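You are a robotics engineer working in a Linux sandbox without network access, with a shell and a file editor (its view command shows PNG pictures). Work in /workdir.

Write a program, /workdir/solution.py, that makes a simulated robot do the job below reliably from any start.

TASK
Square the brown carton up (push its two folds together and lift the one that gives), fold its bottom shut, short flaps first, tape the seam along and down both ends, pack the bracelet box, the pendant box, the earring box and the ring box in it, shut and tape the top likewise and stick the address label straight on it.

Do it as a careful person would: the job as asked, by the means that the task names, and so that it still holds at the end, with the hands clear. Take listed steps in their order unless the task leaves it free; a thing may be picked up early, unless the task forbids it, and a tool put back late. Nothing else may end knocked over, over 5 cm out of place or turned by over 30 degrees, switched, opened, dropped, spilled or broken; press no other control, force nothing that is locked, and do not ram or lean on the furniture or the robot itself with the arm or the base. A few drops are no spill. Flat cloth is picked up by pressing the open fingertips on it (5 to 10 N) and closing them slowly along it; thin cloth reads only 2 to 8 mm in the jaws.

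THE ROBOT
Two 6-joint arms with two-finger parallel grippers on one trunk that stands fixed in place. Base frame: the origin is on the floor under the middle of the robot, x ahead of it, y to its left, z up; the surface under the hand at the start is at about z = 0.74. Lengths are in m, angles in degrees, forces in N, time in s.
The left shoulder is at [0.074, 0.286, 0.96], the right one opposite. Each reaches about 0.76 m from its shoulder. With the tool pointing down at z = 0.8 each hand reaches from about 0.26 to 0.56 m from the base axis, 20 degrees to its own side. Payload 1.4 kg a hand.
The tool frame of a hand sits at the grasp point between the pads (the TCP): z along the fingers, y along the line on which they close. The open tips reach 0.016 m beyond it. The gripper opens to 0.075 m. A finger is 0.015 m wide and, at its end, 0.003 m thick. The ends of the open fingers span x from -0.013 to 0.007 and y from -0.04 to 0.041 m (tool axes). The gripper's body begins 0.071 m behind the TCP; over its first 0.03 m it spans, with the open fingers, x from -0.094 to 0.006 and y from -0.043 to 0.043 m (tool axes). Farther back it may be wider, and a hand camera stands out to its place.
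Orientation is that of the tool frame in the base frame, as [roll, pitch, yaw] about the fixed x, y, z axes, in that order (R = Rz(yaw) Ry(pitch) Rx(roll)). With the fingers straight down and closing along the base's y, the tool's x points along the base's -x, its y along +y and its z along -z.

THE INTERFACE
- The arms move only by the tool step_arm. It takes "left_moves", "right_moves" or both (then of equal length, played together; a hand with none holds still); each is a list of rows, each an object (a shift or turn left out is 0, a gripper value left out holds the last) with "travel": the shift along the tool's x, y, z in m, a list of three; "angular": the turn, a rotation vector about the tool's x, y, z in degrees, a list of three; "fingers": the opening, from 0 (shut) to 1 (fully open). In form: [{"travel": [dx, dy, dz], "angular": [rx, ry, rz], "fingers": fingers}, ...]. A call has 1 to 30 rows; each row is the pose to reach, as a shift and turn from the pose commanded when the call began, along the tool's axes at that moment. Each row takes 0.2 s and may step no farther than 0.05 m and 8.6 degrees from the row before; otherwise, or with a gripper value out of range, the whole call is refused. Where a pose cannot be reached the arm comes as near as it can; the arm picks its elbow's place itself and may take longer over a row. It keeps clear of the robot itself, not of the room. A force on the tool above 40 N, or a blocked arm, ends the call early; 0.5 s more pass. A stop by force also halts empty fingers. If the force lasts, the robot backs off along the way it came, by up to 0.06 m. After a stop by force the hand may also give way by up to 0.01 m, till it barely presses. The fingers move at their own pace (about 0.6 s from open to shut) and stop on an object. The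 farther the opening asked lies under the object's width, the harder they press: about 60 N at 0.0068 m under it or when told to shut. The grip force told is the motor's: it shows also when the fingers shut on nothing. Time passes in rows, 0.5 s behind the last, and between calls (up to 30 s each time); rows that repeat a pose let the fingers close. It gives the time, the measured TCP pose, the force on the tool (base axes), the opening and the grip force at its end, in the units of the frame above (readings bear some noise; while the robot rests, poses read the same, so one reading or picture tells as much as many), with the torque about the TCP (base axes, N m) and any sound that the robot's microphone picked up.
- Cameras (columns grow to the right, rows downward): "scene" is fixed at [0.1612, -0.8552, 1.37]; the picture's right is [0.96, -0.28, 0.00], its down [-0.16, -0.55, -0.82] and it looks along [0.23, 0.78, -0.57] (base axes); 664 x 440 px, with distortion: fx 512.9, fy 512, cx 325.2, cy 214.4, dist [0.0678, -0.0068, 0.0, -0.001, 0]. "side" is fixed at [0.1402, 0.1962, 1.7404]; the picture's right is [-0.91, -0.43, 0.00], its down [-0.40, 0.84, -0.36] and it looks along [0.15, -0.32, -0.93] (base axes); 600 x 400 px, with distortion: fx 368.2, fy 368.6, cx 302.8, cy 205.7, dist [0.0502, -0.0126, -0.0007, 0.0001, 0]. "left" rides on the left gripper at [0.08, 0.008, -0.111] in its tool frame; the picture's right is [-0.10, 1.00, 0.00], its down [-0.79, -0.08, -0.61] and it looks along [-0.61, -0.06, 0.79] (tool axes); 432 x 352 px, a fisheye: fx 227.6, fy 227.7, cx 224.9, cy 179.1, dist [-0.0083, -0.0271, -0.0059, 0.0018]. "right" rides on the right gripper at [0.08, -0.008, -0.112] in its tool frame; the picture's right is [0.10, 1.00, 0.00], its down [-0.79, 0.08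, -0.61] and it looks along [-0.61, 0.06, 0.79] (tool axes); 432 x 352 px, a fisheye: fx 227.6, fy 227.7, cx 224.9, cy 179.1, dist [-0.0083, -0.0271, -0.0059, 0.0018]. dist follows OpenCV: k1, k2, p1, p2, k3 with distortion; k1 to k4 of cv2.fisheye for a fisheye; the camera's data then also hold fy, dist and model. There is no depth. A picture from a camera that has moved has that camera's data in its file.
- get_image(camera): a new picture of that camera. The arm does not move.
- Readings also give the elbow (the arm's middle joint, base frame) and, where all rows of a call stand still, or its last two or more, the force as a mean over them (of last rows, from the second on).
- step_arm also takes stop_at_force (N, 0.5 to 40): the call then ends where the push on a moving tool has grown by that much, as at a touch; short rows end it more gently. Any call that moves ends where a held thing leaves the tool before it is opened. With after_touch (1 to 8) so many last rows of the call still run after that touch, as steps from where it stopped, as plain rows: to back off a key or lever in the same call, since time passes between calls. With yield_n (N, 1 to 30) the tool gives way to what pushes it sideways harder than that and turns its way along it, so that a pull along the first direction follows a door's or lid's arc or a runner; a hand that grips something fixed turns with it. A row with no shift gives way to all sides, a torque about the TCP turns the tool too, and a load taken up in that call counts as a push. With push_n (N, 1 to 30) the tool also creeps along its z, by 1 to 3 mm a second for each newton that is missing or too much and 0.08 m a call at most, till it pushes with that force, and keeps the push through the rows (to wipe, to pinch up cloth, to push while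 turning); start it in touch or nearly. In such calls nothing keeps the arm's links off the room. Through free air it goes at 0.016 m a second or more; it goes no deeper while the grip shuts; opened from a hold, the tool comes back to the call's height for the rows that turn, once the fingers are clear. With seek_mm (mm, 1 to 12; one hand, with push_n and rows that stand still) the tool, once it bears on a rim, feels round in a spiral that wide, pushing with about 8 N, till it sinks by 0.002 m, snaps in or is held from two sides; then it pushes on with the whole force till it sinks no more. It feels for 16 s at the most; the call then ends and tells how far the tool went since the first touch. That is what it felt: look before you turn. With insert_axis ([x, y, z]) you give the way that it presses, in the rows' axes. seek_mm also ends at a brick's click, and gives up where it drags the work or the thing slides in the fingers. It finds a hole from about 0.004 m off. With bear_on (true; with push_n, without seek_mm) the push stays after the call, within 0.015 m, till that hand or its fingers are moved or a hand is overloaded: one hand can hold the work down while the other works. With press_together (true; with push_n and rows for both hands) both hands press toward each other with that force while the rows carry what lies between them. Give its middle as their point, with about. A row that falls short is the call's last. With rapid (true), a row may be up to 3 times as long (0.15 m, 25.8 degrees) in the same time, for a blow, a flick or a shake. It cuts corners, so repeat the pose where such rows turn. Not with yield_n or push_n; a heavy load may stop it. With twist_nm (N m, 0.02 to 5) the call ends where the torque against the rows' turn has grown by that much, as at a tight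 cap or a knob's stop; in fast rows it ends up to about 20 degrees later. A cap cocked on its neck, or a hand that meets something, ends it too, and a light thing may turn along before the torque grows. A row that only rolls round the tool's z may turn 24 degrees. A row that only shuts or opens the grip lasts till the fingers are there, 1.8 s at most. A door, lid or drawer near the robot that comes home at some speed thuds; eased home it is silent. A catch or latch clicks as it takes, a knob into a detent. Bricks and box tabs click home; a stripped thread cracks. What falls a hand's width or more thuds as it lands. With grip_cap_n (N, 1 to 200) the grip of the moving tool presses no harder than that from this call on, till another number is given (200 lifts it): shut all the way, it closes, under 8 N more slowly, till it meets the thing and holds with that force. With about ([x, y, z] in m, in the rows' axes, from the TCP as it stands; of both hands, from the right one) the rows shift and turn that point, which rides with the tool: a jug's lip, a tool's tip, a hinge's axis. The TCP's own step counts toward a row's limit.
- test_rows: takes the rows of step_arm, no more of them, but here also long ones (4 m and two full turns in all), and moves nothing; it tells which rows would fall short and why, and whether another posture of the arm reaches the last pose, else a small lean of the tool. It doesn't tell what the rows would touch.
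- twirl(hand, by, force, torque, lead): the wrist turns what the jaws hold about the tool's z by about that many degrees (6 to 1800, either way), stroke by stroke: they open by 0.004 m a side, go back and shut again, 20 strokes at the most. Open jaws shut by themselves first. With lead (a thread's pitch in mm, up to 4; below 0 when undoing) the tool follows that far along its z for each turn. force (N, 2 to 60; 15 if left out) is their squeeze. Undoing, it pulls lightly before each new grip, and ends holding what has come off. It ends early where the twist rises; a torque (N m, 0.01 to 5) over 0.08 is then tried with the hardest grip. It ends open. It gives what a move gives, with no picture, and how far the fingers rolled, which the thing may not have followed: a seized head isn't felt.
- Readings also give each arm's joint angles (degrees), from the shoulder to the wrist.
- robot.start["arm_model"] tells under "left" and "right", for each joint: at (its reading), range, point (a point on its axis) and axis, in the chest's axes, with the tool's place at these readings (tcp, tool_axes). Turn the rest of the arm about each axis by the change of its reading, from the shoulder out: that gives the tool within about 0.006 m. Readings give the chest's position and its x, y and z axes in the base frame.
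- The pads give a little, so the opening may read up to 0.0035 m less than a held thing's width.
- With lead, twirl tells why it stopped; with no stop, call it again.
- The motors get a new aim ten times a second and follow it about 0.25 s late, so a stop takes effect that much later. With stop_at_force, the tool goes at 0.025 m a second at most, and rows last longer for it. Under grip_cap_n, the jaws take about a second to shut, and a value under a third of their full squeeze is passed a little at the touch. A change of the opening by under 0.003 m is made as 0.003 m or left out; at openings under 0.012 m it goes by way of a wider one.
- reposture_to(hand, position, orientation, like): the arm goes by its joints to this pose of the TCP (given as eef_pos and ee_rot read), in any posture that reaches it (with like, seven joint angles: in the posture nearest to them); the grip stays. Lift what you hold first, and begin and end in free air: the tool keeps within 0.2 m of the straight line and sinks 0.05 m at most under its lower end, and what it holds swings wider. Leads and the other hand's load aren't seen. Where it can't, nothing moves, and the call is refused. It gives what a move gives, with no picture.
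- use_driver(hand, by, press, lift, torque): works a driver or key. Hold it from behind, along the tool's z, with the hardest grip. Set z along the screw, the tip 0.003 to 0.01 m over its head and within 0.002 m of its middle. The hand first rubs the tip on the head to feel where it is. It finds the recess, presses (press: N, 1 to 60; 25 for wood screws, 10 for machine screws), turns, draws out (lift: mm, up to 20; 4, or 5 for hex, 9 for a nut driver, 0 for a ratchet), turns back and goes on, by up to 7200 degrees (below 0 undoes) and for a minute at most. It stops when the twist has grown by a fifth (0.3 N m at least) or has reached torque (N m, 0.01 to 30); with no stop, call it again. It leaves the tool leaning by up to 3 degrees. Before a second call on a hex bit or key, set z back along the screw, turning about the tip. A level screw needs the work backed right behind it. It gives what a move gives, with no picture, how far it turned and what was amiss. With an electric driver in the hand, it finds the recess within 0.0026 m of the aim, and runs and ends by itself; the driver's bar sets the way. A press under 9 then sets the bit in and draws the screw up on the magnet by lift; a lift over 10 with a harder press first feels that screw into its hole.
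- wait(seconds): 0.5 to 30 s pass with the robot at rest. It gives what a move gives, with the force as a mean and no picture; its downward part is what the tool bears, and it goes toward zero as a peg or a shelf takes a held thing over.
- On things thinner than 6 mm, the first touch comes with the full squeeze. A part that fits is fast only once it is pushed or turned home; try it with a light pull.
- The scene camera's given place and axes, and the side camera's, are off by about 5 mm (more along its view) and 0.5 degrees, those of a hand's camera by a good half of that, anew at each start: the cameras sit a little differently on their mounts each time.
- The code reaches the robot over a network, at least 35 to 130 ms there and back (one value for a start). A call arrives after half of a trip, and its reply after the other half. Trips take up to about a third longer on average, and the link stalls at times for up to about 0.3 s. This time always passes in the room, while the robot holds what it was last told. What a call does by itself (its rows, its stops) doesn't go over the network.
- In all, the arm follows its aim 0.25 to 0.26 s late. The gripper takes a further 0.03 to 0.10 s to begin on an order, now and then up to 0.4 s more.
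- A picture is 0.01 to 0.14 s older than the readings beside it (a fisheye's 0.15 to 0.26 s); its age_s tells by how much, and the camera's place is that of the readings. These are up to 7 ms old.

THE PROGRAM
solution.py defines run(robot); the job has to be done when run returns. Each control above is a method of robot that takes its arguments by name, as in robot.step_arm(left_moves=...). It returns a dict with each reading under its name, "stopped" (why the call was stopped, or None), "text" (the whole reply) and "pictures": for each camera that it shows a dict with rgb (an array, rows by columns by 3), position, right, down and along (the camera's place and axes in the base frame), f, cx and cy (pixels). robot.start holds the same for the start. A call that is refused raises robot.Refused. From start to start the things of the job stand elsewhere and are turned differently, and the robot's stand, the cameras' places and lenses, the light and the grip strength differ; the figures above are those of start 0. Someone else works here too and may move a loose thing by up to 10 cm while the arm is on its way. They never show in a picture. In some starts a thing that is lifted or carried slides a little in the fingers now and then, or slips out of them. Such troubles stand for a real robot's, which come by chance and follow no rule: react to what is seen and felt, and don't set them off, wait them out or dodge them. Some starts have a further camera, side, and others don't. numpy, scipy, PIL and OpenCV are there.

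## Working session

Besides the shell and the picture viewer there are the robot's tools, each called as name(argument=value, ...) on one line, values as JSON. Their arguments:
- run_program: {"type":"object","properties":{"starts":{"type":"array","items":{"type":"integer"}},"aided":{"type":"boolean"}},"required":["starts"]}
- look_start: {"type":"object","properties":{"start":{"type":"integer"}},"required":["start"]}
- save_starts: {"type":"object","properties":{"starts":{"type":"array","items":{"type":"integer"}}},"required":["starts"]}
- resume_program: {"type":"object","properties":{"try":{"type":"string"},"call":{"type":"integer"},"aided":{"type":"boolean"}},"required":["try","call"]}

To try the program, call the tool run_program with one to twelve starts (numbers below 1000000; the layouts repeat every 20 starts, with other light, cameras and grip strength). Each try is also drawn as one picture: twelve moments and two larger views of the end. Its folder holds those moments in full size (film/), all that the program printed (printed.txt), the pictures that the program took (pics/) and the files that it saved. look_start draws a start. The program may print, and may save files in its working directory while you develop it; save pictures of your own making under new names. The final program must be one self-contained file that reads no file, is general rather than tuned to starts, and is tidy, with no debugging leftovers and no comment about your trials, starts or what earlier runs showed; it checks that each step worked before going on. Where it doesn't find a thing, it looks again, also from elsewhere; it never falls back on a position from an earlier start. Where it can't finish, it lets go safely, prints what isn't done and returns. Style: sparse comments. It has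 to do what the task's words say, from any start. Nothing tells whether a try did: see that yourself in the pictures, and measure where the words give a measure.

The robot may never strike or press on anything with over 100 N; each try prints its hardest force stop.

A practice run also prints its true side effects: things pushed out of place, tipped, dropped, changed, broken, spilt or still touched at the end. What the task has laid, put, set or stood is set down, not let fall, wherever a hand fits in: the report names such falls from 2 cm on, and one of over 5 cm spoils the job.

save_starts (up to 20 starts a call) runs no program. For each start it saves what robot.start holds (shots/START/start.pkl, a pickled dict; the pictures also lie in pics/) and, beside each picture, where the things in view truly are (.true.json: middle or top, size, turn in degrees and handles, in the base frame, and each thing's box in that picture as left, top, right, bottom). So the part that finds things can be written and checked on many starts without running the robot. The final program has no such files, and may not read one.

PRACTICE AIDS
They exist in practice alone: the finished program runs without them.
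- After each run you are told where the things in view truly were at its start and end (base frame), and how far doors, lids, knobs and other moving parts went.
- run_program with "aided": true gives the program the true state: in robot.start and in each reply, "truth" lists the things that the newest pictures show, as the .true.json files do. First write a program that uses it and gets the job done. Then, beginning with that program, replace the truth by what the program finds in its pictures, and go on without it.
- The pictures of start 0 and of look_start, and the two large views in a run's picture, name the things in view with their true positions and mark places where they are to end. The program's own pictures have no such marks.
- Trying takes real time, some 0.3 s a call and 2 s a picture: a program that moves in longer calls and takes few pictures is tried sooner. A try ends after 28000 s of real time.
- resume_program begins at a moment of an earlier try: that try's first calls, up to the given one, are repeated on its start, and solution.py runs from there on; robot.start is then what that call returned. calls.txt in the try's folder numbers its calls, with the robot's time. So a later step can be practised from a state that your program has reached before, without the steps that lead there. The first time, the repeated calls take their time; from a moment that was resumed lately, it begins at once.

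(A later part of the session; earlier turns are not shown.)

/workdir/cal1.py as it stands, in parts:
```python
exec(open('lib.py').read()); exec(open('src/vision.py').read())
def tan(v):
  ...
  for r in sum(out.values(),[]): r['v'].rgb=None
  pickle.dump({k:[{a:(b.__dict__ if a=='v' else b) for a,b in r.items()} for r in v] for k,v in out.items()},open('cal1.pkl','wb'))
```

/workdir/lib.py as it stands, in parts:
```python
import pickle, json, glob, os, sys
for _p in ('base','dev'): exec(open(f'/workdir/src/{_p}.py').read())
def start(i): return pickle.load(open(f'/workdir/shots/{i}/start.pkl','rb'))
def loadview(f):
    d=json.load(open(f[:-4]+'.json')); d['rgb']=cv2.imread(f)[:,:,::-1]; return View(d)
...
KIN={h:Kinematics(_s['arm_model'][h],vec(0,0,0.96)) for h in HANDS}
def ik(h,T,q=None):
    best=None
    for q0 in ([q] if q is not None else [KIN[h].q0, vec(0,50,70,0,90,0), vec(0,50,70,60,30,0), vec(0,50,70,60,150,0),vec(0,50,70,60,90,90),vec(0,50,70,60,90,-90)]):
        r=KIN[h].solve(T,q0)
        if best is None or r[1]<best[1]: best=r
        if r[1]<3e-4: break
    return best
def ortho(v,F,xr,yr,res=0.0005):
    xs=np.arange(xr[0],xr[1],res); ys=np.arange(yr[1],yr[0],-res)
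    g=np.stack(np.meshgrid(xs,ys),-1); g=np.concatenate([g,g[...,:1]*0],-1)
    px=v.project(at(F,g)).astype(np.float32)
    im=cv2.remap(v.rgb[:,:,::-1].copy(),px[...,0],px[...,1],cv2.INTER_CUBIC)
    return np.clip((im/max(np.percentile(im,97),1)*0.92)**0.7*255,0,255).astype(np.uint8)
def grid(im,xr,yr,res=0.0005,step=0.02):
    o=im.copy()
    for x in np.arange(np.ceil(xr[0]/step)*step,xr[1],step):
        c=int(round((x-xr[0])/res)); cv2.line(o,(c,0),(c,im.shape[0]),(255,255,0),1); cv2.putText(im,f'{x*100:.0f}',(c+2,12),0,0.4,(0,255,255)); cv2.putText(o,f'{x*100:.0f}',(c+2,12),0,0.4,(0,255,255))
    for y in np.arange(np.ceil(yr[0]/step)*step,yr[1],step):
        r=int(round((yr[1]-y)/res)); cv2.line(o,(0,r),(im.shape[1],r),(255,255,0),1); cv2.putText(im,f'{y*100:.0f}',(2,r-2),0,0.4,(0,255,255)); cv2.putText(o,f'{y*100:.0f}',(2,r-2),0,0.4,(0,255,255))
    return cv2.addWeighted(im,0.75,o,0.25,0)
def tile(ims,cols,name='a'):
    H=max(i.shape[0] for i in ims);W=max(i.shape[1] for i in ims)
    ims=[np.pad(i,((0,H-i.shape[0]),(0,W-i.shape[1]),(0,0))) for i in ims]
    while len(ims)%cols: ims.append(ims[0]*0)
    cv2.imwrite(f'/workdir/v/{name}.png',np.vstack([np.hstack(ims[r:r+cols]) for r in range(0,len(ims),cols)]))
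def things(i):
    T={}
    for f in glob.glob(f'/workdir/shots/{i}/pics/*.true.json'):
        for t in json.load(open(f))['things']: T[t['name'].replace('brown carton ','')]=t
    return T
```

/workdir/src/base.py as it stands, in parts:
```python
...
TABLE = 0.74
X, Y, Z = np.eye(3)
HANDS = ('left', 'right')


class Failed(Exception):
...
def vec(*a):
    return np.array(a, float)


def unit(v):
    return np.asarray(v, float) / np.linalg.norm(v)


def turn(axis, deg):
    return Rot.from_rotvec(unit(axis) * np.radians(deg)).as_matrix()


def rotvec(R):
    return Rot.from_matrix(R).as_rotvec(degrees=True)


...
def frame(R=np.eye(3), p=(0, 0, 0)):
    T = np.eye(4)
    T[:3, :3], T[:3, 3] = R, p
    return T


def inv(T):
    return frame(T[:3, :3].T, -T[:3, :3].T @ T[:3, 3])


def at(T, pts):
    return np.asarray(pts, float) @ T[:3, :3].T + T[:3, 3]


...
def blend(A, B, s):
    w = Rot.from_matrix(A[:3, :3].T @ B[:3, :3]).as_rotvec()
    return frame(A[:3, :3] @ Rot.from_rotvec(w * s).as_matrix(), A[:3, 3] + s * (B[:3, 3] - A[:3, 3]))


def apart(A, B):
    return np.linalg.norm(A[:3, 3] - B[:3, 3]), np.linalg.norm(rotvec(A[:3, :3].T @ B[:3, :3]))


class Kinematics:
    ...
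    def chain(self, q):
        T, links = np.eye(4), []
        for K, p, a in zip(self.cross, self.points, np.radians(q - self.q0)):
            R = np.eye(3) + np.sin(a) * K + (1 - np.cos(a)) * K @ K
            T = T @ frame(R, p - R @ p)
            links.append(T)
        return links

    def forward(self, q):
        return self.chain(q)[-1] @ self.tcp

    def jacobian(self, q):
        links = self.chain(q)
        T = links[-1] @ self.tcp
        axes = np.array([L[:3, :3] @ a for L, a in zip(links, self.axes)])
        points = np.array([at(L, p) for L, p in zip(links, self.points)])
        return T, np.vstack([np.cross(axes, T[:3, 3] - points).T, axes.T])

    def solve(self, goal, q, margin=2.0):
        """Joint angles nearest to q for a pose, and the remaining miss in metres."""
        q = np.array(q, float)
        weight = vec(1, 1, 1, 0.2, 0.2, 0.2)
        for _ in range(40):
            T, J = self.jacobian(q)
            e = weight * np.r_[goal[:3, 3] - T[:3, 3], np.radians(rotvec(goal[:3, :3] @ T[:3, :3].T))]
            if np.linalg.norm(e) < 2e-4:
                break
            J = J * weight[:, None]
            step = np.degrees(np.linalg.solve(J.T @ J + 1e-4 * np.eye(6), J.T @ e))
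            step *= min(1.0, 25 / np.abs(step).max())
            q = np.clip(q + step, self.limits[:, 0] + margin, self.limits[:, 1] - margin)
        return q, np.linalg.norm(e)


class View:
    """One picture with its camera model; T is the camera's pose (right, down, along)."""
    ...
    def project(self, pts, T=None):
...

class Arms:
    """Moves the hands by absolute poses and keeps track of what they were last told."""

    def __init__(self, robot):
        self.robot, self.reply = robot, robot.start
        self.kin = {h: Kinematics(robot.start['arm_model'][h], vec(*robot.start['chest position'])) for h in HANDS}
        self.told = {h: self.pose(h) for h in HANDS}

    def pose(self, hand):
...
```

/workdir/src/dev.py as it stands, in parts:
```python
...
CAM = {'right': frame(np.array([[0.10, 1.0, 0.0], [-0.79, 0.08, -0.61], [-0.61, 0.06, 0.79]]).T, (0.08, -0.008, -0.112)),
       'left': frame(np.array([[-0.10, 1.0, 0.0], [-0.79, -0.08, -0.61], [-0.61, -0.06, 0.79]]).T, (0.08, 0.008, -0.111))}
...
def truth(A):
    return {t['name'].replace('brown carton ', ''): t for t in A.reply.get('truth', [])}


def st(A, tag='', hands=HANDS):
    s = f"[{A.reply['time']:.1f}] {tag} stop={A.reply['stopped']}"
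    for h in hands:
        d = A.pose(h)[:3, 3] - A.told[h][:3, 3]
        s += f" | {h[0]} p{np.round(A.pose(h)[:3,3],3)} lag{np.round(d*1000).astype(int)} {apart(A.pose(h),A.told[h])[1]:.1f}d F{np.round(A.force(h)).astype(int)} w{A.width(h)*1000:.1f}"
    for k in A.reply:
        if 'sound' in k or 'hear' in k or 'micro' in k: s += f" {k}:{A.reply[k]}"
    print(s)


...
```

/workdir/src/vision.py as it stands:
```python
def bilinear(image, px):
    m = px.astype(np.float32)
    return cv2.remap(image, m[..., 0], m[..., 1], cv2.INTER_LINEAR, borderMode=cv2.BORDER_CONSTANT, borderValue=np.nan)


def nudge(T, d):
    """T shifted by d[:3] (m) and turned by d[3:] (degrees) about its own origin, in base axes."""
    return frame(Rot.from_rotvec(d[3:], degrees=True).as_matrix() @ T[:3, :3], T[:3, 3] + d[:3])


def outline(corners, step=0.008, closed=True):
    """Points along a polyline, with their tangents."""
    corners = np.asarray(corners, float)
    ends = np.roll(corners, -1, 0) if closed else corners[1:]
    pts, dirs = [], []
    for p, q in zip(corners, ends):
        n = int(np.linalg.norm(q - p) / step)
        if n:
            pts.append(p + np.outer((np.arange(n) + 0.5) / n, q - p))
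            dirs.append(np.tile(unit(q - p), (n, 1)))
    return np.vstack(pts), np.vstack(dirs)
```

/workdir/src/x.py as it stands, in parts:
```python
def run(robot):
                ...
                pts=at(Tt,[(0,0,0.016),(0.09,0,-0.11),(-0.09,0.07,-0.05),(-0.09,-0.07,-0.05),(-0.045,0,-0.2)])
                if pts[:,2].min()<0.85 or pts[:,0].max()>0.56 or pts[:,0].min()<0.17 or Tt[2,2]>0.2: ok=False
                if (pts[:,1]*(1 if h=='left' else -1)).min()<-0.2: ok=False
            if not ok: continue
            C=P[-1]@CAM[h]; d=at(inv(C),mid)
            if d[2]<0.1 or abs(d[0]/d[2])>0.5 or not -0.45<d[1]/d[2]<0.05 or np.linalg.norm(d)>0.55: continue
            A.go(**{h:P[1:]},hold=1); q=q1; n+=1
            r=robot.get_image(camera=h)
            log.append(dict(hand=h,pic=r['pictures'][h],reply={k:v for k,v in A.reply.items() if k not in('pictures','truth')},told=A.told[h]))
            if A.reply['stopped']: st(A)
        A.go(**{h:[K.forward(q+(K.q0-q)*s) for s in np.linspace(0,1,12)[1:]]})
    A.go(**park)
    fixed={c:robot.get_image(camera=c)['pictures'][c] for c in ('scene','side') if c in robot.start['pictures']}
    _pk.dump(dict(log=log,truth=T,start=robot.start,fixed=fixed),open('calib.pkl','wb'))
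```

```bash
cd /workdir; cat > cal2.py <<'EOF'
exec(open('lib.py').read()); exec(open('src/vision.py').read())
import matplotlib; matplotlib.use('Agg'); import matplotlib.pyplot as plt
D=pickle.load(open('cal1.pkl','rb'))
s0=start(0);v0=View(s0['pictures']['right']);R=Rot.from_euler('xyz', s0['right_ee_rot'], degrees=True).as_matrix()
C=inv(frame(R,s0['right_eef_pos']))@v0.T
K=KIN['right']
def grav(q):
    L=K.chain(q)
    ms=[(1.2,(K.points[1]+K.points[2])/2,1),(0.9,(K.points[2]+K.points[3])/2,2),(0.45,(K.points[3]+K.points[4])/2,3),(0.4,K.points[5],4),(0.6,at(K.tcp,(-0.04,0,-0.09)),5)]
    return np.array([sum(np.dot(L[j][:3,:3]@K.axes[j],np.cross(at(L[l],c)-at(L[j],K.points[j]),-9.81*m*Z)) for m,c,l in ms if l>=j) for j in range(6)])
fig,ax=plt.subplots(3,6,figsize=(19,10))
for row,(sn,rs) in enumerate(D.items()):
    q=K.q0;Q=[];DQ=[];G=[]
    for r in rs:
        q,e=K.solve(r['T']@inv(C),q,0)
        if e>1e-3: q,e=ik('right',r['T']@inv(C))
        q2,e2=K.solve(nudge(r['T'],r['d'])@inv(C),q,-20)
        r['q']=q; Q.append(q);DQ.append(q2-q);G.append(grav(q))
    Q,DQ,G=map(np.array,(Q,DQ,G)); mv=np.sign(np.diff(Q,axis=0,prepend=Q[:1]))
    for j in range(6):
        ax[row,j].scatter(G[:,j] if j else Q[:,j],DQ[:,j],c=mv[:,j],cmap='bwr',edgecolors='k'); ax[row,j].set_title(f'{sn} j{j}')
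plt.tight_layout(); plt.savefig('v/a.png',dpi=75)
pickle.dump(D,open('cal2.pkl','wb'))
EOF
timeout 200 python3 cal2.py
```

```text
Traceback (most recent call last):
  File "/workdir/cal2.py", line 2, in <module>
    import matplotlib; matplotlib.use('Agg'); import matplotlib.pyplot as plt
    ^^^^^^^^^^^^^^^^^
ModuleNotFoundError: No module named 'matplotlib'
```

View /workdir/v/a.png

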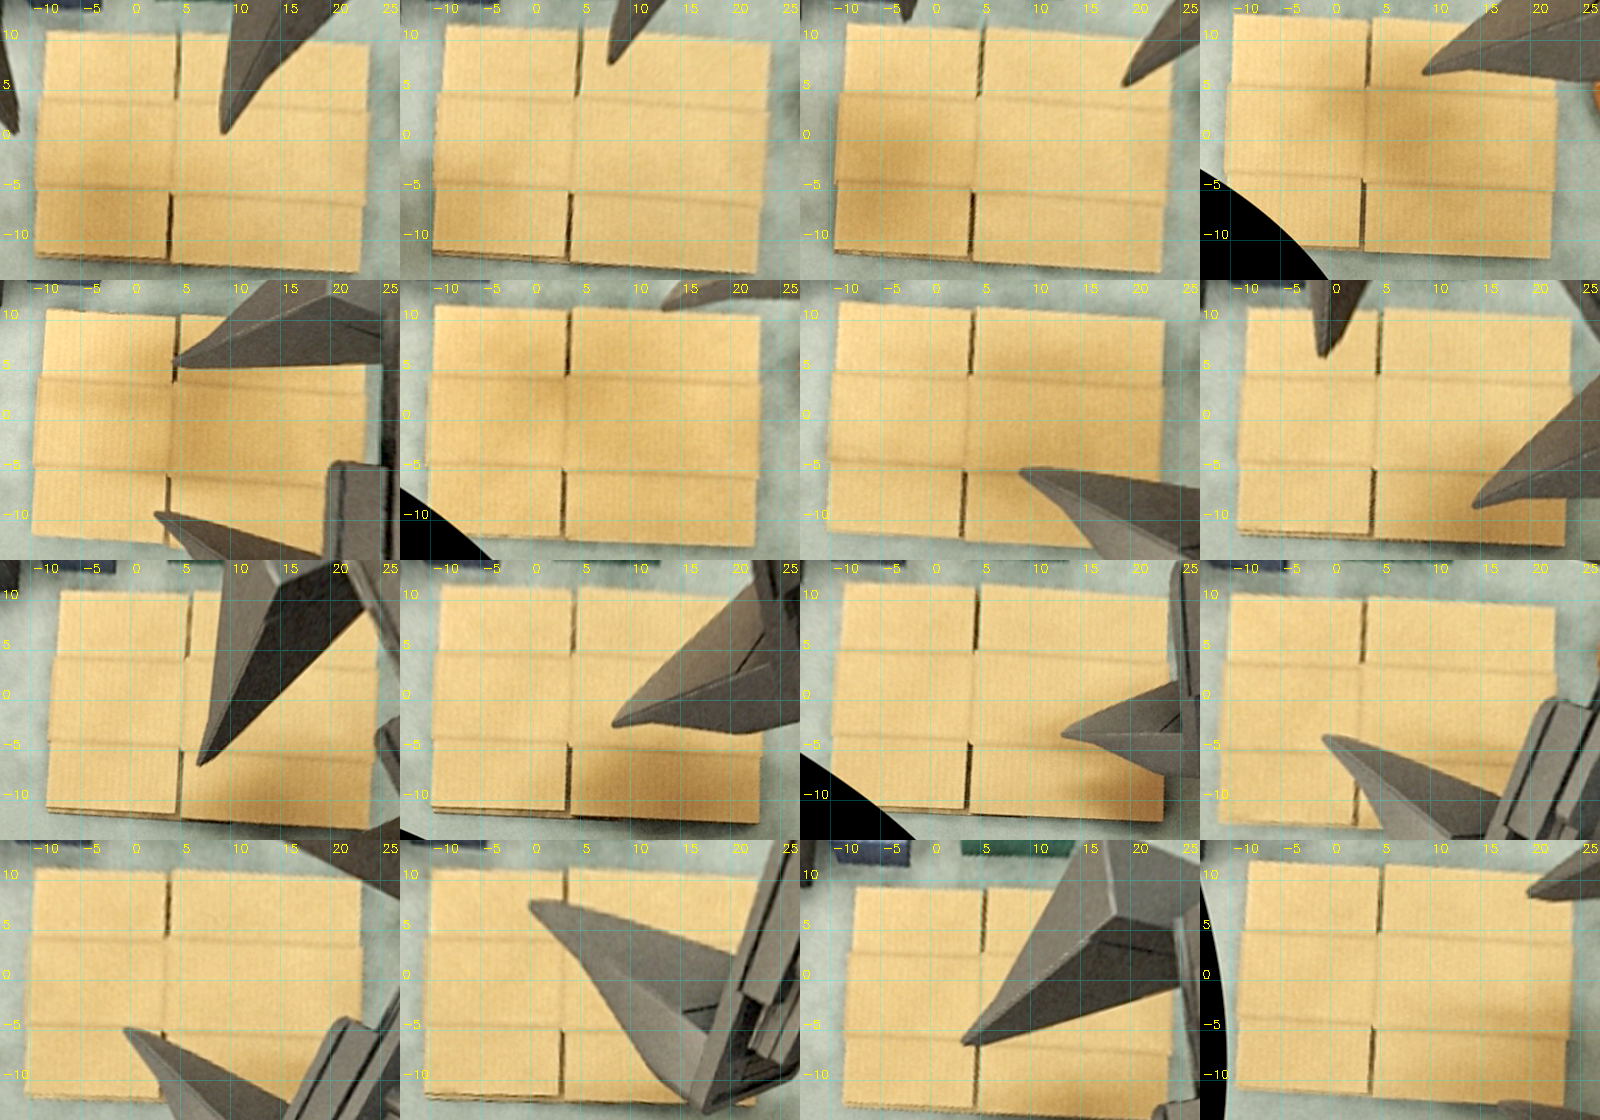

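```bash
cd /workdir; cat > cal2.py <<'EOF'
exec(open('lib.py').read()); exec(open('src/vision.py').read())
D=pickle.load(open('cal1.pkl','rb'))
s0=start(0);v0=View(s0['pictures']['right']);R=Rot.from_euler('xyz', s0['right_ee_rot'], degrees=True).as_matrix()
C=inv(frame(R,s0['right_eef_pos']))@v0.T
K=KIN['right']
def grav(q):
    L=K.chain(q)
    ms=[(1.2,(K.points[1]+K.points[2])/2,1),(0.9,(K.points[2]+K.points[3])/2,2),(0.45,(K.points[3]+K.points[4])/2,3),(0.4,K.points[5],4),(0.6,at(K.tcp,(-0.04,0,-0.09)),5)]
    return np.array([sum(np.dot(L[j][:3,:3]@K.axes[j],np.cross(at(L[l],c)-at(L[j],K.points[j]),-9.81*m*Z)) for m,c,l in ms if l>=j) for j in range(6)])
for sn,rs in D.items():
    q=K.q0
    for r in rs:
        qp=q
        q,e=K.solve(r['T']@inv(C),q,0)
        if e>1e-3: q,e=ik('right',r['T']@inv(C))
        r['q']=q; r['g']=grav(q); r['mv']=np.clip((q-qp)/2,-1,1)
        v=View.__new__(View); v.__dict__=r['v']; r['V']=v
def fit(sn,terms,dims=True,verbose=False):
    rs=D[sn]; T=things(sn%20)['brown carton']; F=frame(turn(Z,T['yaw']),(*T['centre'][:2],0.74))
    feats={'off':lambda r:np.ones(6),'sag':lambda r:r['g']/vec(1,4,4,0.6,.4,.1),'sgn':lambda r:np.tanh(r['g']/0.05),'mv':lambda r:r['mv'],'gain':lambda r:(r['q']-vec(0,30,80,50,90,0))/50,
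      'sin':lambda r:np.sin(np.radians(r['q'])),'cos':lambda r:np.cos(np.radians(r['q']))}
    nrm=np.array([(0,-1),(0,-1),(1,0),(1,0),(1,0),(0,1),(0,1),(-1,0),(-1,0),(-1,0)]); nrm=np.c_[nrm,np.zeros(10)]@F[:3,:3].T
    def cam(r,x):
        dq=sum(x[16+6*i:22+6*i]*feats[t](r) for i,t in enumerate(terms))
        return K.forward(r['q']+dq)@inv(K.forward(r['q']))@r['T']@nudge(np.eye(4),x[:6]*vec(.001,.001,.001,1,1,1))
    def f(x):
        o=[((r['V'].project(r['P']+nrm[r['I']]*x[6:16][r['I'],None]*0.001,cam(r,x))-r['e'])*r['n']).sum(1)[::3] for r in rs]
        return np.r_[np.concatenate(o),x[:6]/vec(3,3,3,.3,.3,.3)*3,x[6:16]/3*3,x[16:]/2*3]
    s=least_squares(f,np.zeros(16+6*len(terms)),loss='soft_l1',f_scale=1,max_nfev=15)
    x=s.x; r=s.fun[:-len(x)]
    print(sn,terms,'med px',np.round(np.median(abs(r)),2),'p90',np.round(np.percentile(abs(r),90),2))
    if verbose:
        print('  mount',np.round(x[:6],1),'dims',np.round(x[6:16],1))
        for i,t in enumerate(terms): print('  ',t,np.round(x[16+6*i:22+6*i],2))
for sn in D:
    for terms in (['off'],['off','sag'],['off','sgn'],['off','mv'],['off','gain']): fit(sn,terms)
    fit(sn,['off','sag','sgn','mv','gain'],verbose=True)
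EOF
timeout 500 python3 cal2.py
```

```text
8 ['off'] med px 0.79 p90 2.07
8 ['off', 'sag'] med px 0.67 p90 2.05
8 ['off', 'sgn'] med px 0.69 p90 1.9
8 ['off', 'mv'] med px 0.53 p90 1.56
8 ['off', 'gain'] med px 0.67 p90 1.71
8 ['off', 'sag', 'sgn', 'mv', 'gain'] med px 0.43 p90 1.22
  mount [ 3.  -1.6 -9.9 -0.1  0.  -0. ] dims [ 2.3  1.7  4.7  4.3  3.6  0.8 -3.1 -0.4 -0.  -1.2]
   off [ 0.12 -0.22 -0.21  1.04  0.73 -2.7 ]
   sag [ 0.    0.26 -0.2   0.12 -0.23  0.25]
   sgn [ 0.   -0.22 -0.21  0.02  0.09  0.71]
   mv [-0.14 -0.04  0.03 -0.19 -0.18 -0.34]
   gain [ 0.11  0.06 -0.14 -0.77 -0.1  -0.34]
13 ['off'] med px 1.0 p90 2.28
13 ['off', 'sag'] med px 0.82 p90 1.98
13 ['off', 'sgn'] med px 0.79 p90 2.06
13 ['off', 'mv'] med px 0.58 p90 1.78
13 ['off', 'gain'] med px 0.81 p90 2.01
13 ['off', 'sag', 'sgn', 'mv', 'gain'] med px 0.51 p90 1.43
  mount [1.5 3.3 2.2 0.  0.2 0. ] dims [-9.9 -8.4 -1.4 -0.3 -1.7  7.8  4.5 -0.7  0.1  0.2]
   off [-0.38  0.36  1.4  -5.76 -2.6  -3.01]
   sag [ 0.   -0.84 -0.06  0.67 -0.64  0.33]
   sgn [-0.    0.36  1.4  -0.03  0.01  1.17]
   mv [-0.13 -0.05 -0.01 -0.22 -0.31 -0.31]
   gain [-0.13  1.7  -0.33  0.45 -0.6   0.  ]
36 ['off'] med px 0.92 p90 2.46
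36 ['off', 'sag'] med px 0.77 p90 2.54
36 ['off', 'sgn'] med px 0.85 p90 2.61
36 ['off', 'mv'] med px 0.58 p90 1.73
36 ['off', 'gain'] med px 0.7 p90 2.47
36 ['off', 'sag', 'sgn', 'mv', 'gain'] med px 0.5 p90 1.55
  mount [ 1.1  1.5  0.1 -0.1  0.2  0. ] dims [-0.4  0.2  2.3  2.6  1.4  2.3 -0.9  0.6  1.4  0.9]
   off [ 0.99 -1.13  0.68 -0.04  1.75 -1.33]
   sag [-0.    1.37 -2.08  0.35 -0.28  0.21]
   sgn [ 0.   -1.13  0.68  0.1   0.12  0.36]
   mv [-0.22 -0.16  0.01 -0.25 -0.35 -0.47]
   gain [-0.05 -1.73  0.32 -0.15 -0.39 -0.02]
```

```bash
cd /workdir
python3 -c "
exec(open('lib.py').read())
ims=[]
def P(s,h): return frame(Rot.from_euler('xyz', s[h+'_ee_rot'], degrees=True).as_matrix(),s[h+'_eef_pos'])
xr,yr=(-0.14,0.12),(-0.04,0.26)
for i,h in ((0,'right'),(6,'right')):
    s=start(i); v=View(s['pictures']['scene']); T=P(s,h)
    F=T@frame(np.column_stack([X,-Z,Y]),(0,-0.04,0))
    ims.append(grid(ortho(v,F,xr,yr),xr,yr))
v=loadview('runs/002_start0/pics/007_right.png'); T=v.T@inv(CAM['right'])
xr,yr=(-0.13,0.13),(-0.04,0.12)
ims.append(grid(ortho(v,T@frame(np.column_stack([Y,-Z,-X]),(0.006,0,0)),xr,yr),xr,yr))
tile(ims,3)
"
```

```text
(no output)
```

View /workdir/v/a.png

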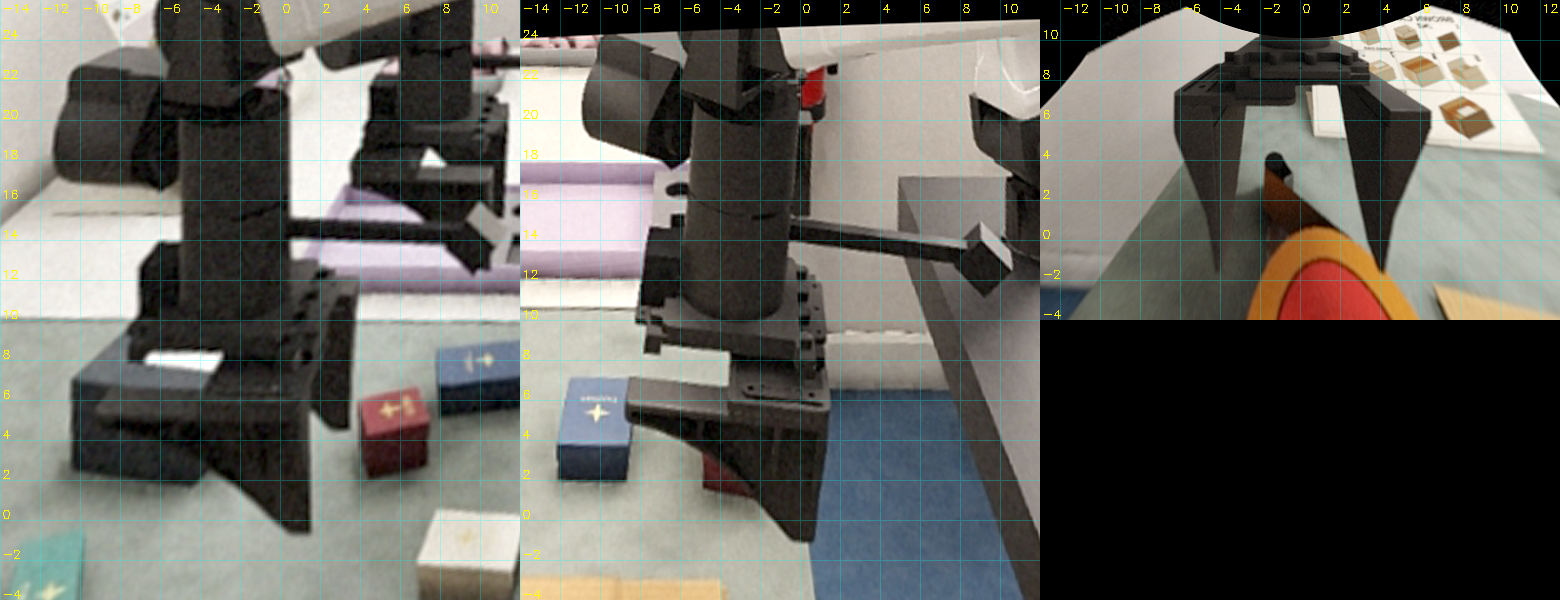

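```bash
cd /workdir
python3 - <<'EOF'
s=open('/workdir/src/base.py').read()
i=s.index('class Arms:')
open('/workdir/src/base.py','w').write(s[:i].rstrip()+'\n\n')
EOF
cat > src/arms.py <<'EOF'
class Arms:
    """Moves the hands by true poses, making up for the joints' offsets and friction."""

    def __init__(self, robot):
        self.robot, self.reply = robot, robot.start
        start = robot.start
        self.kin = {h: Kinematics(start['arm_model'][h], vec(*start['chest position'])) for h in HANDS}
        self.offset = {h: np.zeros(6) for h in HANDS}
        self.mount = {h: inv(self.read(h)) @ View(start['pictures'][h]).T for h in HANDS}
        self.fixed = {c: View(p).T for c, p in start['pictures'].items() if c not in HANDS}
        self.lag = {h: np.zeros(6) for h in HANDS}
        self.heading = {h: np.zeros(6) for h in HANDS}
        self.sent, self.aim, self.trim = {}, {}, {}
        for hand in HANDS:
            self.rest(hand)

    def rest(self, hand):
        self.sent[hand] = self.read(hand)
        self.aim[hand] = self.joints(hand)
        self.trim[hand] = np.zeros(6)

    def read(self, hand):
        R = Rot.from_euler('xyz', self.reply[hand + '_ee_rot'], degrees=True).as_matrix()
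        return frame(R, self.reply[hand + '_eef_pos'])

    def motors(self, hand):
        return np.array(self.reply[hand + '_joint angles'])[Kinematics.JOINTS]

    def joints(self, hand):
        return self.motors(hand) + self.offset[hand]

    def pose(self, hand):
        return self.kin[hand].forward(self.joints(hand) - PLAY * self.heading[hand])

    def told(self, hand):
        return self.kin[hand].forward(self.aim[hand])

    def width(self, hand):
        return self.reply[hand + '_grip_width']

    def force(self, hand):
        return vec(*self.reply[hand + '_ft_force'])

    def look(self, camera):
        view = View(self.robot.get_image(camera=camera)['pictures'][camera])
        view.name = camera
        view.T = self.pose(camera) @ self.mount[camera] if camera in HANDS else self.fixed[camera]
        view.hands = {h: (self.joints(h), self.width(h)) for h in HANDS}
        return view

    def wait(self, seconds=0.5):
        self.reply = self.robot.wait(seconds=seconds)

    def solve(self, hand, goal, q=None):
        return self.kin[hand].solve(goal, self.aim[hand] if q is None else q, self.offset[hand])

    def play(self, paths, fingers=None, **options):
        """Runs lists of joint angles, one a row; returns why the motion stopped, or None."""
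        n = max(len(p) for p in paths.values())
        state = {h: (self.aim[h], self.heading[h], self.sent[h]) for h in paths}
        rows = []
        for i in range(n):
            last = dict(state)
            for hand, path in paths.items():
                q, kin = path[min(i, len(path) - 1)], self.kin[hand]
                heading = np.clip(last[hand][1] + (q - last[hand][0]) / 0.5, -1, 1)
                motor = q - self.offset[hand] + (self.lag[hand] + PLAY) * heading + self.trim[hand]
                state[hand] = q, heading, kin.forward(np.clip(motor, kin.limits[:, 0] + 0.5, kin.limits[:, 1] - 0.5))
            parts = 1 + int(max(max(apart(last[h][2], state[h][2]) / vec(0.048, 8.2)) for h in paths))
            rows += [{h: (*state[h][:2], blend(last[h][2], state[h][2], (k + 1) / parts)) for h in paths}
                     for k in range(parts)]
        while rows:
            count = len(rows) if len(rows) <= 30 else 24
            count = next((i for i in range(count) for h in paths if apart(self.sent[h], rows[i][h][2])[1] > 160), count)
            now, rows = rows[:count], rows[count:]
            moves = {}
            for hand in paths:
                steps = [inv(self.sent[hand]) @ row[hand][2] for row in now]
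                moves[hand + '_moves'] = [{'travel': D[:3, 3].tolist(), 'angular': rotvec(D[:3, :3]).tolist()}
                                          for D in steps]
                if fingers and hand in fingers:
                    moves[hand + '_moves'][0]['fingers'] = float(np.clip(fingers[hand] / 0.075, 0, 1))
            self.reply = self.robot.step_arm(**moves, **options)
            for hand in paths:
                self.aim[hand], self.heading[hand], self.sent[hand] = now[-1][hand]
            if self.reply['stopped']:
                for hand in paths:
                    self.rest(hand)
                return self.reply['stopped']
        return None

    def go(self, speed=0.2, spin=35.0, fingers=None, hold=0, **options):
        """Moves one or both hands through waypoints, side by side, at speed (m/s) and spin (deg/s)."""
        ways = {h: options.pop(h) for h in HANDS if h in options}
        ways = {h: [self.told(h)] + (list(w) if isinstance(w, list) else [w]) for h, w in ways.items()}
        legs = max(len(w) for w in ways.values()) - 1
        ways = {h: w + w[-1:] * (legs + 1 - len(w)) for h, w in ways.items()}
        cost = [max(max(apart(w[i], w[i + 1]) / vec(speed, spin)) for w in ways.values()) / 0.2 + 1e-6
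                for i in range(legs)]
        ends = np.r_[0, np.cumsum(cost)]
        marks = np.interp(np.linspace(0, ends[-1], int(np.ceil(ends[-1])) + 1)[1:], ends, np.arange(legs + 1))
        index = np.minimum(marks.astype(int), legs - 1)
        paths = {}
        for hand, w in ways.items():
            path = [self.aim[hand]]
            for i, s in zip(index, marks):
                q, miss = self.solve(hand, blend(w[i], w[i + 1], s - i), path[-1])
                path.append(q)
                if miss > 0.004:
                    print('MISS', hand, round(miss, 3), np.round(q))
            paths[hand] = path[1:] + path[-1:] * hold
        if fingers is not None and not isinstance(fingers, dict):
            fingers = dict.fromkeys(ways, fingers)
        return self.play(paths, fingers, **options)

    def swing(self, rate=40.0, fingers=None, hold=0, **goals):
        """Moves straight in joint space to joint angles, or through a list of them."""
        paths = {}
        for hand, way in goals.items():
            path = [self.aim[hand]]
            for q in way if isinstance(way, list) else [way]:
                n = 1 + int(np.abs((q - path[-1]) * vec(1.3, 1.3, 1, 1, 1, 0.8)).max() / rate / 0.2)
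                path += list(np.linspace(path[-1], q, n + 1)[1:])
            paths[hand] = path[1:] + path[-1:] * hold
        if fingers is not None and not isinstance(fingers, dict):
            fingers = dict.fromkeys(goals, fingers)
        return self.play(paths, fingers)

    def grip(self, hand, opening, **options):
        return self.play({hand: [self.aim[hand]]}, {hand: opening}, **options)

EOF
python3 - <<'EOF'
s=open('/workdir/src/base.py').read()
s=s.replace("def solve(self, goal, q, margin=2.0):","def solve(self, goal, q, offset=0.0, margin=2.0):")
s=s.replace("q = np.clip(q + step, self.limits[:, 0] + margin, self.limits[:, 1] - margin)","q = np.clip(q + step, self.limits[:, 0] + offset + margin, self.limits[:, 1] + offset - margin)")
s=s.replace("HANDS = ('left', 'right')\n","HANDS = ('left', 'right')\nPLAY = np.array([0.15, 0.1, 0.0, 0.2, 0.3, 0.35])\n")
open('/workdir/src/base.py','w').write(s)
s=open('/workdir/src/dev.py').read()
s=s.replace("A.told[h]","A.told(h)")
s+='''

class Counted:
    def __init__(self, robot, calls=0):
        self._r, self.calls, self.start, self.Refused = robot, calls, robot.start, robot.Refused
    def __getattr__(self, name):
        f = getattr(self._r, name)
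        def g(**kw):
            self.calls += 1
            return f(**kw)
        return g


def checkpoint(A, name, **extra):
    A.wait(0.5)
    d = {k: v for k, v in A.__dict__.items() if k not in ('robot', 'kin')}
    d['kin'] = {h: k.__dict__ for h, k in A.kin.items()}
    _pk.dump((d, extra, A.robot.calls), open(f'ck_{name}.pkl', 'wb'))
    print('CHECKPOINT', name, 'call', A.robot.calls)


def restore(robot, run, name):
    import glob
    d, extra, calls = _pk.load(open(glob.glob(f'/workdir/runs/{run}*/ck_{name}.pkl')[0], 'rb'))
    A = Arms.__new__(Arms); A.__dict__.update(d); A.robot = Counted(robot, calls)
    A.kin = {}
    for h, k in d['kin'].items():
        A.kin[h] = Kinematics.__new__(Kinematics); A.kin[h].__dict__.update(k)
    return A, extra


def angles(A):
    T = truth(A)
    s = ' '.join(f"{''.join(w[0] if w != 'back' else 'k' for w in n.split())}={t['now']:.0f}" for n, t in sorted(T.items()) if 'now' in t)
    c = T.get('brown carton')
    print('   ', s, '' if c is None else (c['centre'], c['yaw'], c['tilt']))
'''
open('/workdir/src/dev.py','w').write(s)
EOF
cat > src/vision.py <<'EOF'
def bilinear(image, px):
    m = px.astype(np.float32)
    return cv2.remap(image, m[..., 0], m[..., 1], cv2.INTER_LINEAR, borderMode=cv2.BORDER_CONSTANT, borderValue=np.nan)


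def nudge(T, d):
    """T shifted by d[:3] (m) and turned by d[3:] (degrees) about its own origin."""
    return frame(Rot.from_rotvec(d[3:], degrees=True).as_matrix() @ T[:3, :3], T[:3, 3] + d[:3])


def block(x, y, z):
    return np.array([(a, b, c) for a in x for b in y for c in z], float)


def hand_shape(opening):
    """Convex pieces of a hand in its tool frame."""
    pieces = [block((-0.094, 0.007), (-0.045, 0.045), (-0.1, -0.071)),
              block((-0.075, -0.014), (-0.03, 0.03), (-0.21, -0.1)),
              block((0.068, 0.103), (-0.02, 0.02), (-0.142, -0.105)),
              block((-0.015, 0.07), (-0.012, 0.012), (-0.145, -0.125))]
    for side in (-1, 1):
        y = lambda thick: side * (opening / 2 + vec(0, thick))
        pieces.append(np.vstack([block((-0.006, 0.007), y(0.003), (0.016,)), block((-0.056, 0.007), y(0.028), (-0.05,))]))
        pieces.append(block((-0.094, 0.007), side * (opening / 2 + vec(-0.015, 0.028)), (-0.072, -0.05)))
    return pieces


def silhouette(view, pieces, grow=0):
    mask = np.zeros(view.rgb.shape[:2], np.uint8)
    for piece in pieces:
        s = np.linspace(0, 1, 5)[:, None, None, None]
        pts = (s * piece[:, None] + (1 - s) * piece[None]).reshape(-1, 3)
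        local = at(inv(view.T), pts)
        pts = pts[local[:, 2] > 0.25 * np.linalg.norm(local, axis=1)]
        if len(pts) > 2:
            cv2.fillConvexPoly(mask, cv2.convexHull(np.round(view.project(pts)).astype(np.int32)), 1)
    return cv2.dilate(mask, np.ones((2 * grow + 1,) * 2, np.uint8)) > 0


def robot_mask(arms, view):
    """Pixels that the robot hides, or that lie outside a fisheye's circle."""
    pieces = []
    for hand, (q, opening) in view.hands.items():
        kin = arms.kin[hand]
        if hand == view.name:
            shape = hand_shape(opening)
            pieces += [at(view.T @ inv(arms.mount[hand]), p) for p in shape[:2] + shape[4:]]
            continue
        pieces += [at(kin.forward(q), p) for p in hand_shape(opening)]
        joints = [at(L, p) for L, p in zip(kin.chain(q), kin.points)]
        cube = block(*[(-0.042, 0.042)] * 3)
        pieces += [np.vstack([a + cube, b + cube]) for a, b in zip(joints, joints[1:])]
    mask = silhouette(view, pieces, 4)
    if view.fisheye:
        v, u = np.indices(mask.shape)
        mask |= np.hypot((u - view.c[0]) / view.f[0], (v - view.c[1]) / view.f[1]) > 0.97
    return mask


def brownness(arms, view):
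    rgb = cv2.GaussianBlur(view.rgb.astype(np.float32), (0, 0), 0.6)
    image = rgb[..., 0] - rgb[..., 2]
    image[robot_mask(arms, view)] = np.nan
    return image


def samples(segments, step=0.006):
    pts, dirs = [], []
    for p, q in np.asarray(segments, float):
        n = max(1, int(np.linalg.norm(q - p) / step))
        pts.append(p + np.outer((np.arange(n) + 0.5) / n, q - p))
        dirs.append(np.tile(unit(q - p), (n, 1)))
    return np.vstack(pts), np.vstack(dirs)


def find_edges(image, px, normals, reach):
    """Where the image falls most steeply along each normal, and by how much."""
    s = np.arange(-reach - 1, reach + 1.01, 0.5)
    profile = bilinear(image, px[:, None] + normals[:, None] * s[None, :, None])
    fall = np.nan_to_num(profile[:, :-4] - profile[:, 4:])
    k, i = np.clip(fall.argmax(1), 1, fall.shape[1] - 2), np.arange(len(px))
    a, b, c = fall[i, k - 1], fall[i, k], fall[i, k + 1]
    shift = s[k + 2] + 0.25 * np.clip((a - c) / np.minimum(a - 2 * b + c, -1e-6), -2, 2)
    return px + normals * shift[:, None], b * (a != 0) * (c != 0)


def locate_camera(view, image, pts, dirs, reaches=(30, 20, 12, 7, 4, 3)):
    """Corrects a camera's pose from a known anticlockwise outline; returns it, its information and the share found."""
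    d, scale = np.zeros(6), vec(0.02, 0.02, 0.02, 5, 5, 5)
    for reach in reaches:
        px = view.project(pts, nudge(view.T, d))
        t = view.project(pts + 0.001 * dirs, nudge(view.T, d)) - px
        normals = np.column_stack([-t[:, 1], t[:, 0]]) / np.linalg.norm(t, axis=1, keepdims=True)
        found, strength = find_edges(image, px, normals, reach)
        ok = strength > max(3, 0.3 * np.percentile(strength, 80))
        miss = lambda d: np.r_[((view.project(pts[ok], nudge(view.T, d)) - found[ok]) * normals[ok]).sum(1), 0.5 * d / scale]
        fit = least_squares(miss, d, loss='soft_l1' if reach > 7 else 'cauchy', f_scale=max(reach / 8, 0.5),
                            x_scale=scale, max_nfev=15)
        d = fit.x
    return nudge(view.T, d), fit.jac.T @ fit.jac, np.sum(np.abs(fit.fun[:-6]) < 1) / len(pts)


def flat_outline():
    corners = [(-0.0975, -0.119), (0.2385, -0.119), (0.2385, -0.05), (0.2415, -0.046), (0.2415, 0.046), (0.2385, 0.05),
               (0.2385, 0.119), (-0.0975, 0.119), (-0.0975, 0.05), (-0.1005, 0.044), (-0.1005, -0.044), (-0.0975, -0.05)]
    segments = [((*p, 0), (*q, 0)) for p, q in zip(corners, corners[1:] + corners[:1]) if np.hypot(*np.subtract(p, q)) > 0.02]
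    pts, dirs = samples(segments)
    pts[:, 2] = np.interp(pts[:, 0], (-0.1, 0.04), (0.0065, 0.0115))
    return pts, dirs


def on_table(x, y, yaw):
    return frame(turn(Z, yaw), (x, y, TABLE))


def yaw_of(T):
    return np.degrees(np.arctan2(T[1, 0], T[0, 0]))


def twist(A, B):
    return np.r_[A[:3, 3] - B[:3, 3], rotvec(A[:3, :3] @ B[:3, :3].T)]


def calibrate(arms, sightings, flat):
    """Joint offsets, camera places and the flat carton's pose that best explain the cameras' poses relative to it."""
    names = list(HANDS) + list(arms.fixed)
    spread = np.r_[0.05, 0.05, 10, [0.7, 0.7, 0.7, 3, 3, 3] * 2, [0.002] * 3 + [0.3] * 3, [0.002] * 3 + [0.3] * 3,
                   ([0.005] * 3 + [0.5] * 3) * len(arms.fixed)]
    weights = []
    for name, q, _, information in sightings:
        noise = np.linalg.inv(information) * 2 + np.diag(vec(0.001, 0.001, 0.001, 0.1, 0.1, 0.1) ** 2)
        if name in HANDS:
            T, J = arms.kin[name].jacobian(q)
            J[:3] += np.cross(J[3:].T, T[:3, :3] @ arms.mount[name][:3, 3]).T
            J[:3] *= np.pi / 180
            noise += J @ np.diag(vec(0.1, 0.15, 0.15, 0.3, 0.3, 0.5) ** 2) @ J.T
        weights.append(np.linalg.cholesky(np.linalg.inv(noise)).T)

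    def unpack(x):
        x = x * spread
        cameras = {n: nudge({**arms.mount, **arms.fixed}[n], x[15 + 6 * i:21 + 6 * i]) for i, n in enumerate(names)}
        return on_table(*(x[:3] + (*flat[:2, 3], yaw_of(flat)))), dict(left=x[3:9], right=x[9:15]), cameras

    def miss(x):
        carton, offset, cameras = unpack(x)
        errors = []
        for (name, q, seen, _), W in zip(sightings, weights):
            T = arms.kin[name].forward(q + offset[name]) @ cameras[name] if name in HANDS else cameras[name]
            errors.append(W @ twist(T, carton @ seen))
        return np.r_[np.concatenate(errors), x]

    fit = least_squares(miss, np.zeros(len(spread)), loss='soft_l1', f_scale=2.0, max_nfev=20)
    flat, offset, cameras = unpack(fit.x)
    for hand in HANDS:
        arms.aim[hand] = arms.aim[hand] + offset[hand] - arms.offset[hand]
        arms.offset[hand], arms.mount[hand] = offset[hand], cameras[hand]
    arms.fixed = {c: cameras[c] for c in arms.fixed}
    return flat, np.sqrt((fit.fun[:6 * len(sightings)].reshape(-1, 6) ** 2).mean(1))

EOF
sed -i "s/for _p in ('base','dev')/for _p in ('base','arms','vision','dev')/" lib.py
cat > plan_cal.py <<'EOF'
exec(open('lib.py').read())
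def aimed(h,pos,target,roll):
    a=unit(np.asarray(target)-pos); d=unit(turn(Z,roll)@X-a*np.dot(turn(Z,roll)@X,a))
    return frame(np.column_stack([np.cross(d,a),d,a])@turn(X,-14),pos)@inv(CAM[h])
for sn in (0,1,13,14,6):
  T=things(sn); c=vec(*T['inside']['top']); a=turn(Z,T['inside']['yaw'])@X; mid=c+np.cross(Z,a)*0.042+a*0.07; mid[2]=0.75
  for h,sg in (('right',-1),('left',1)):
    for off,roll in (((-0.1,0.0,0.3),0),((-0.06,0.12,0.3),50),((-0.15,0.08,0.27),10),((-0.0,0.18,0.27),80),((0.0,0.08,0.3),20),((-0.12,0.0,0.3),-25)):
        P=aimed(h,mid+vec(*off)*vec(1,sg,1),mid,-sg*roll); q,e=ik(h,P)
        print(sn,h,np.round(q),round(e,3),np.round(P[:3,3],2),np.round(P[:3,2],2))
EOF
timeout 100 python3 plan_cal.py | head -36
```

```text
0 right [ 10.   9. 107.  69.  89.  15.] 0.0 [ 0.3  -0.24  0.93] [-0.09  0.   -1.  ]
0 right [  5.   8. 106.  70.  86. -40.] 0.0 [ 0.31 -0.3   0.94] [-0.08  0.06 -0.99]
0 right [ -5.  -7. 125.  58.  78.  -8.] 0.0 [ 0.27 -0.29  0.92] [ 0.08  0.21 -0.97]
0 right [ -3.   9. 107.  69.  80. -77.] 0.0 [ 0.34 -0.33  0.92] [-0.08  0.18 -0.98]
0 right [  2.  37.  77.  86.  83. -16.] 0.015 [ 0.36 -0.28  0.92] [-0.38  0.11 -0.92]
0 right [ -2.  -1. 118.  63.  80.  28.] 0.0 [ 0.28 -0.26  0.93] [ 0.01  0.18 -0.98]
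0 left [61. 58. 37. 73. 85. 70.] 0.079 [ 0.3  -0.24  0.93] [-0.09 -0.   -1.  ]
0 left [60. 56. 37. 73. 84. 17.] 0.065 [ 0.31 -0.19  0.94] [-0.08 -0.06 -0.99]
0 left [63. 72.  6. 86. 89. 60.] 0.01 [ 0.27 -0.2   0.92] [ 0.08 -0.21 -0.97]
0 left [ 57.  58.  33.  74.  80. -15.] 0.038 [ 0.34 -0.16  0.92] [-0.08 -0.18 -0.98]
0 left [51. 63. 33. 74. 68. 37.] 0.098 [ 0.36 -0.21  0.92] [-0.38 -0.11 -0.92]
0 left [62. 72.  4. 86. 85. 93.] 0.027 [ 0.28 -0.23  0.94] [ 0.01 -0.18 -0.98]
1 right [18. 40. 62. 82. 88. 24.] 0.0 [ 0.42 -0.16  0.93] [-0.09  0.   -1.  ]
1 right [ 15.  37.  65.  82.  85. -30.] 0.0 [ 0.43 -0.21  0.94] [-0.08  0.06 -0.99]
1 right [10. 19. 97. 58. 79.  7.] 0.0 [ 0.38 -0.2   0.92] [ 0.08  0.21 -0.97]
1 right [ 10.  36.  69.  78.  79. -64.] 0.0 [ 0.45 -0.24  0.92] [-0.08  0.18 -0.98]
1 right [11. 71. 11. 86. 80. -7.] 0.087 [ 0.47 -0.19  0.92] [-0.38  0.11 -0.92]
1 right [11. 25. 86. 67. 80. 42.] 0.0 [ 0.4  -0.17  0.93] [ 0.01  0.18 -0.98]
1 left [47. 61. 30. 75. 86. 54.] 0.081 [ 0.42 -0.16  0.93] [-0.09 -0.   -1.  ]
1 left [46. 73.  4. 86. 84.  2.] 0.071 [ 0.43 -0.11  0.94] [-0.08 -0.06 -0.99]
1 left [47. 71.  7. 86. 85. 44.] 0.007 [ 0.38 -0.11  0.92] [ 0.08 -0.21 -0.97]
1 left [ 43.  73.   4.  86.  79. -30.] 0.049 [ 0.45 -0.08  0.92] [-0.08 -0.18 -0.98]
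1 left [38. 61. 37. 73. 70. 27.] 0.114 [ 0.47 -0.12  0.92] [-0.38 -0.11 -0.92]
1 left [46. 57. 35. 75. 83. 78.] 0.027 [ 0.4  -0.15  0.94] [ 0.01 -0.18 -0.98]
13 right [ 29.  14. 102.  69.  87.  34.] 0.0 [ 0.28 -0.14  0.93] [-0.09  0.   -1.  ]
13 right [ 25.  10. 104.  69.  85. -20.] 0.0 [ 0.3  -0.19  0.94] [-0.08  0.06 -0.99]
13 right [ 20.  -8. 126.  53.  80.  18.] 0.0 [ 0.25 -0.18  0.92] [ 0.08  0.21 -0.97]
13 right [ 17.   8. 108.  65.  79. -57.] 0.0 [ 0.32 -0.22  0.92] [-0.08  0.18 -0.98]
13 right [17. 37. 76. 86. 78. -2.] 0.003 [ 0.34 -0.18  0.92] [-0.38  0.11 -0.92]
13 right [ 21.  -2. 118.  59.  80.  52.] 0.0 [ 0.27 -0.15  0.93] [ 0.01  0.18 -0.98]
13 left [57. 71.  4. 86. 85. 63.] 0.047 [ 0.28 -0.14  0.93] [-0.09 -0.   -1.  ]
13 left [55. 65. 14. 86. 84. 11.] 0.028 [ 0.3  -0.09  0.94] [-0.08 -0.06 -0.99]
13 left [58. 32. 78. 58. 88. 55.] 0.0 [ 0.25 -0.1   0.92] [ 0.08 -0.21 -0.97]
13 left [ 52.  46.  52.  76.  80. -21.] 0.0 [ 0.32 -0.06  0.92] [-0.08 -0.18 -0.98]
13 left [46. 73.  9. 86. 69. 29.] 0.068 [ 0.34 -0.1   0.92] [-0.38 -0.11 -0.92]
13 left [57. 39. 65. 68. 85. 88.] 0.0 [ 0.27 -0.13  0.94] [ 0.01 -0.18 -0.98]
```

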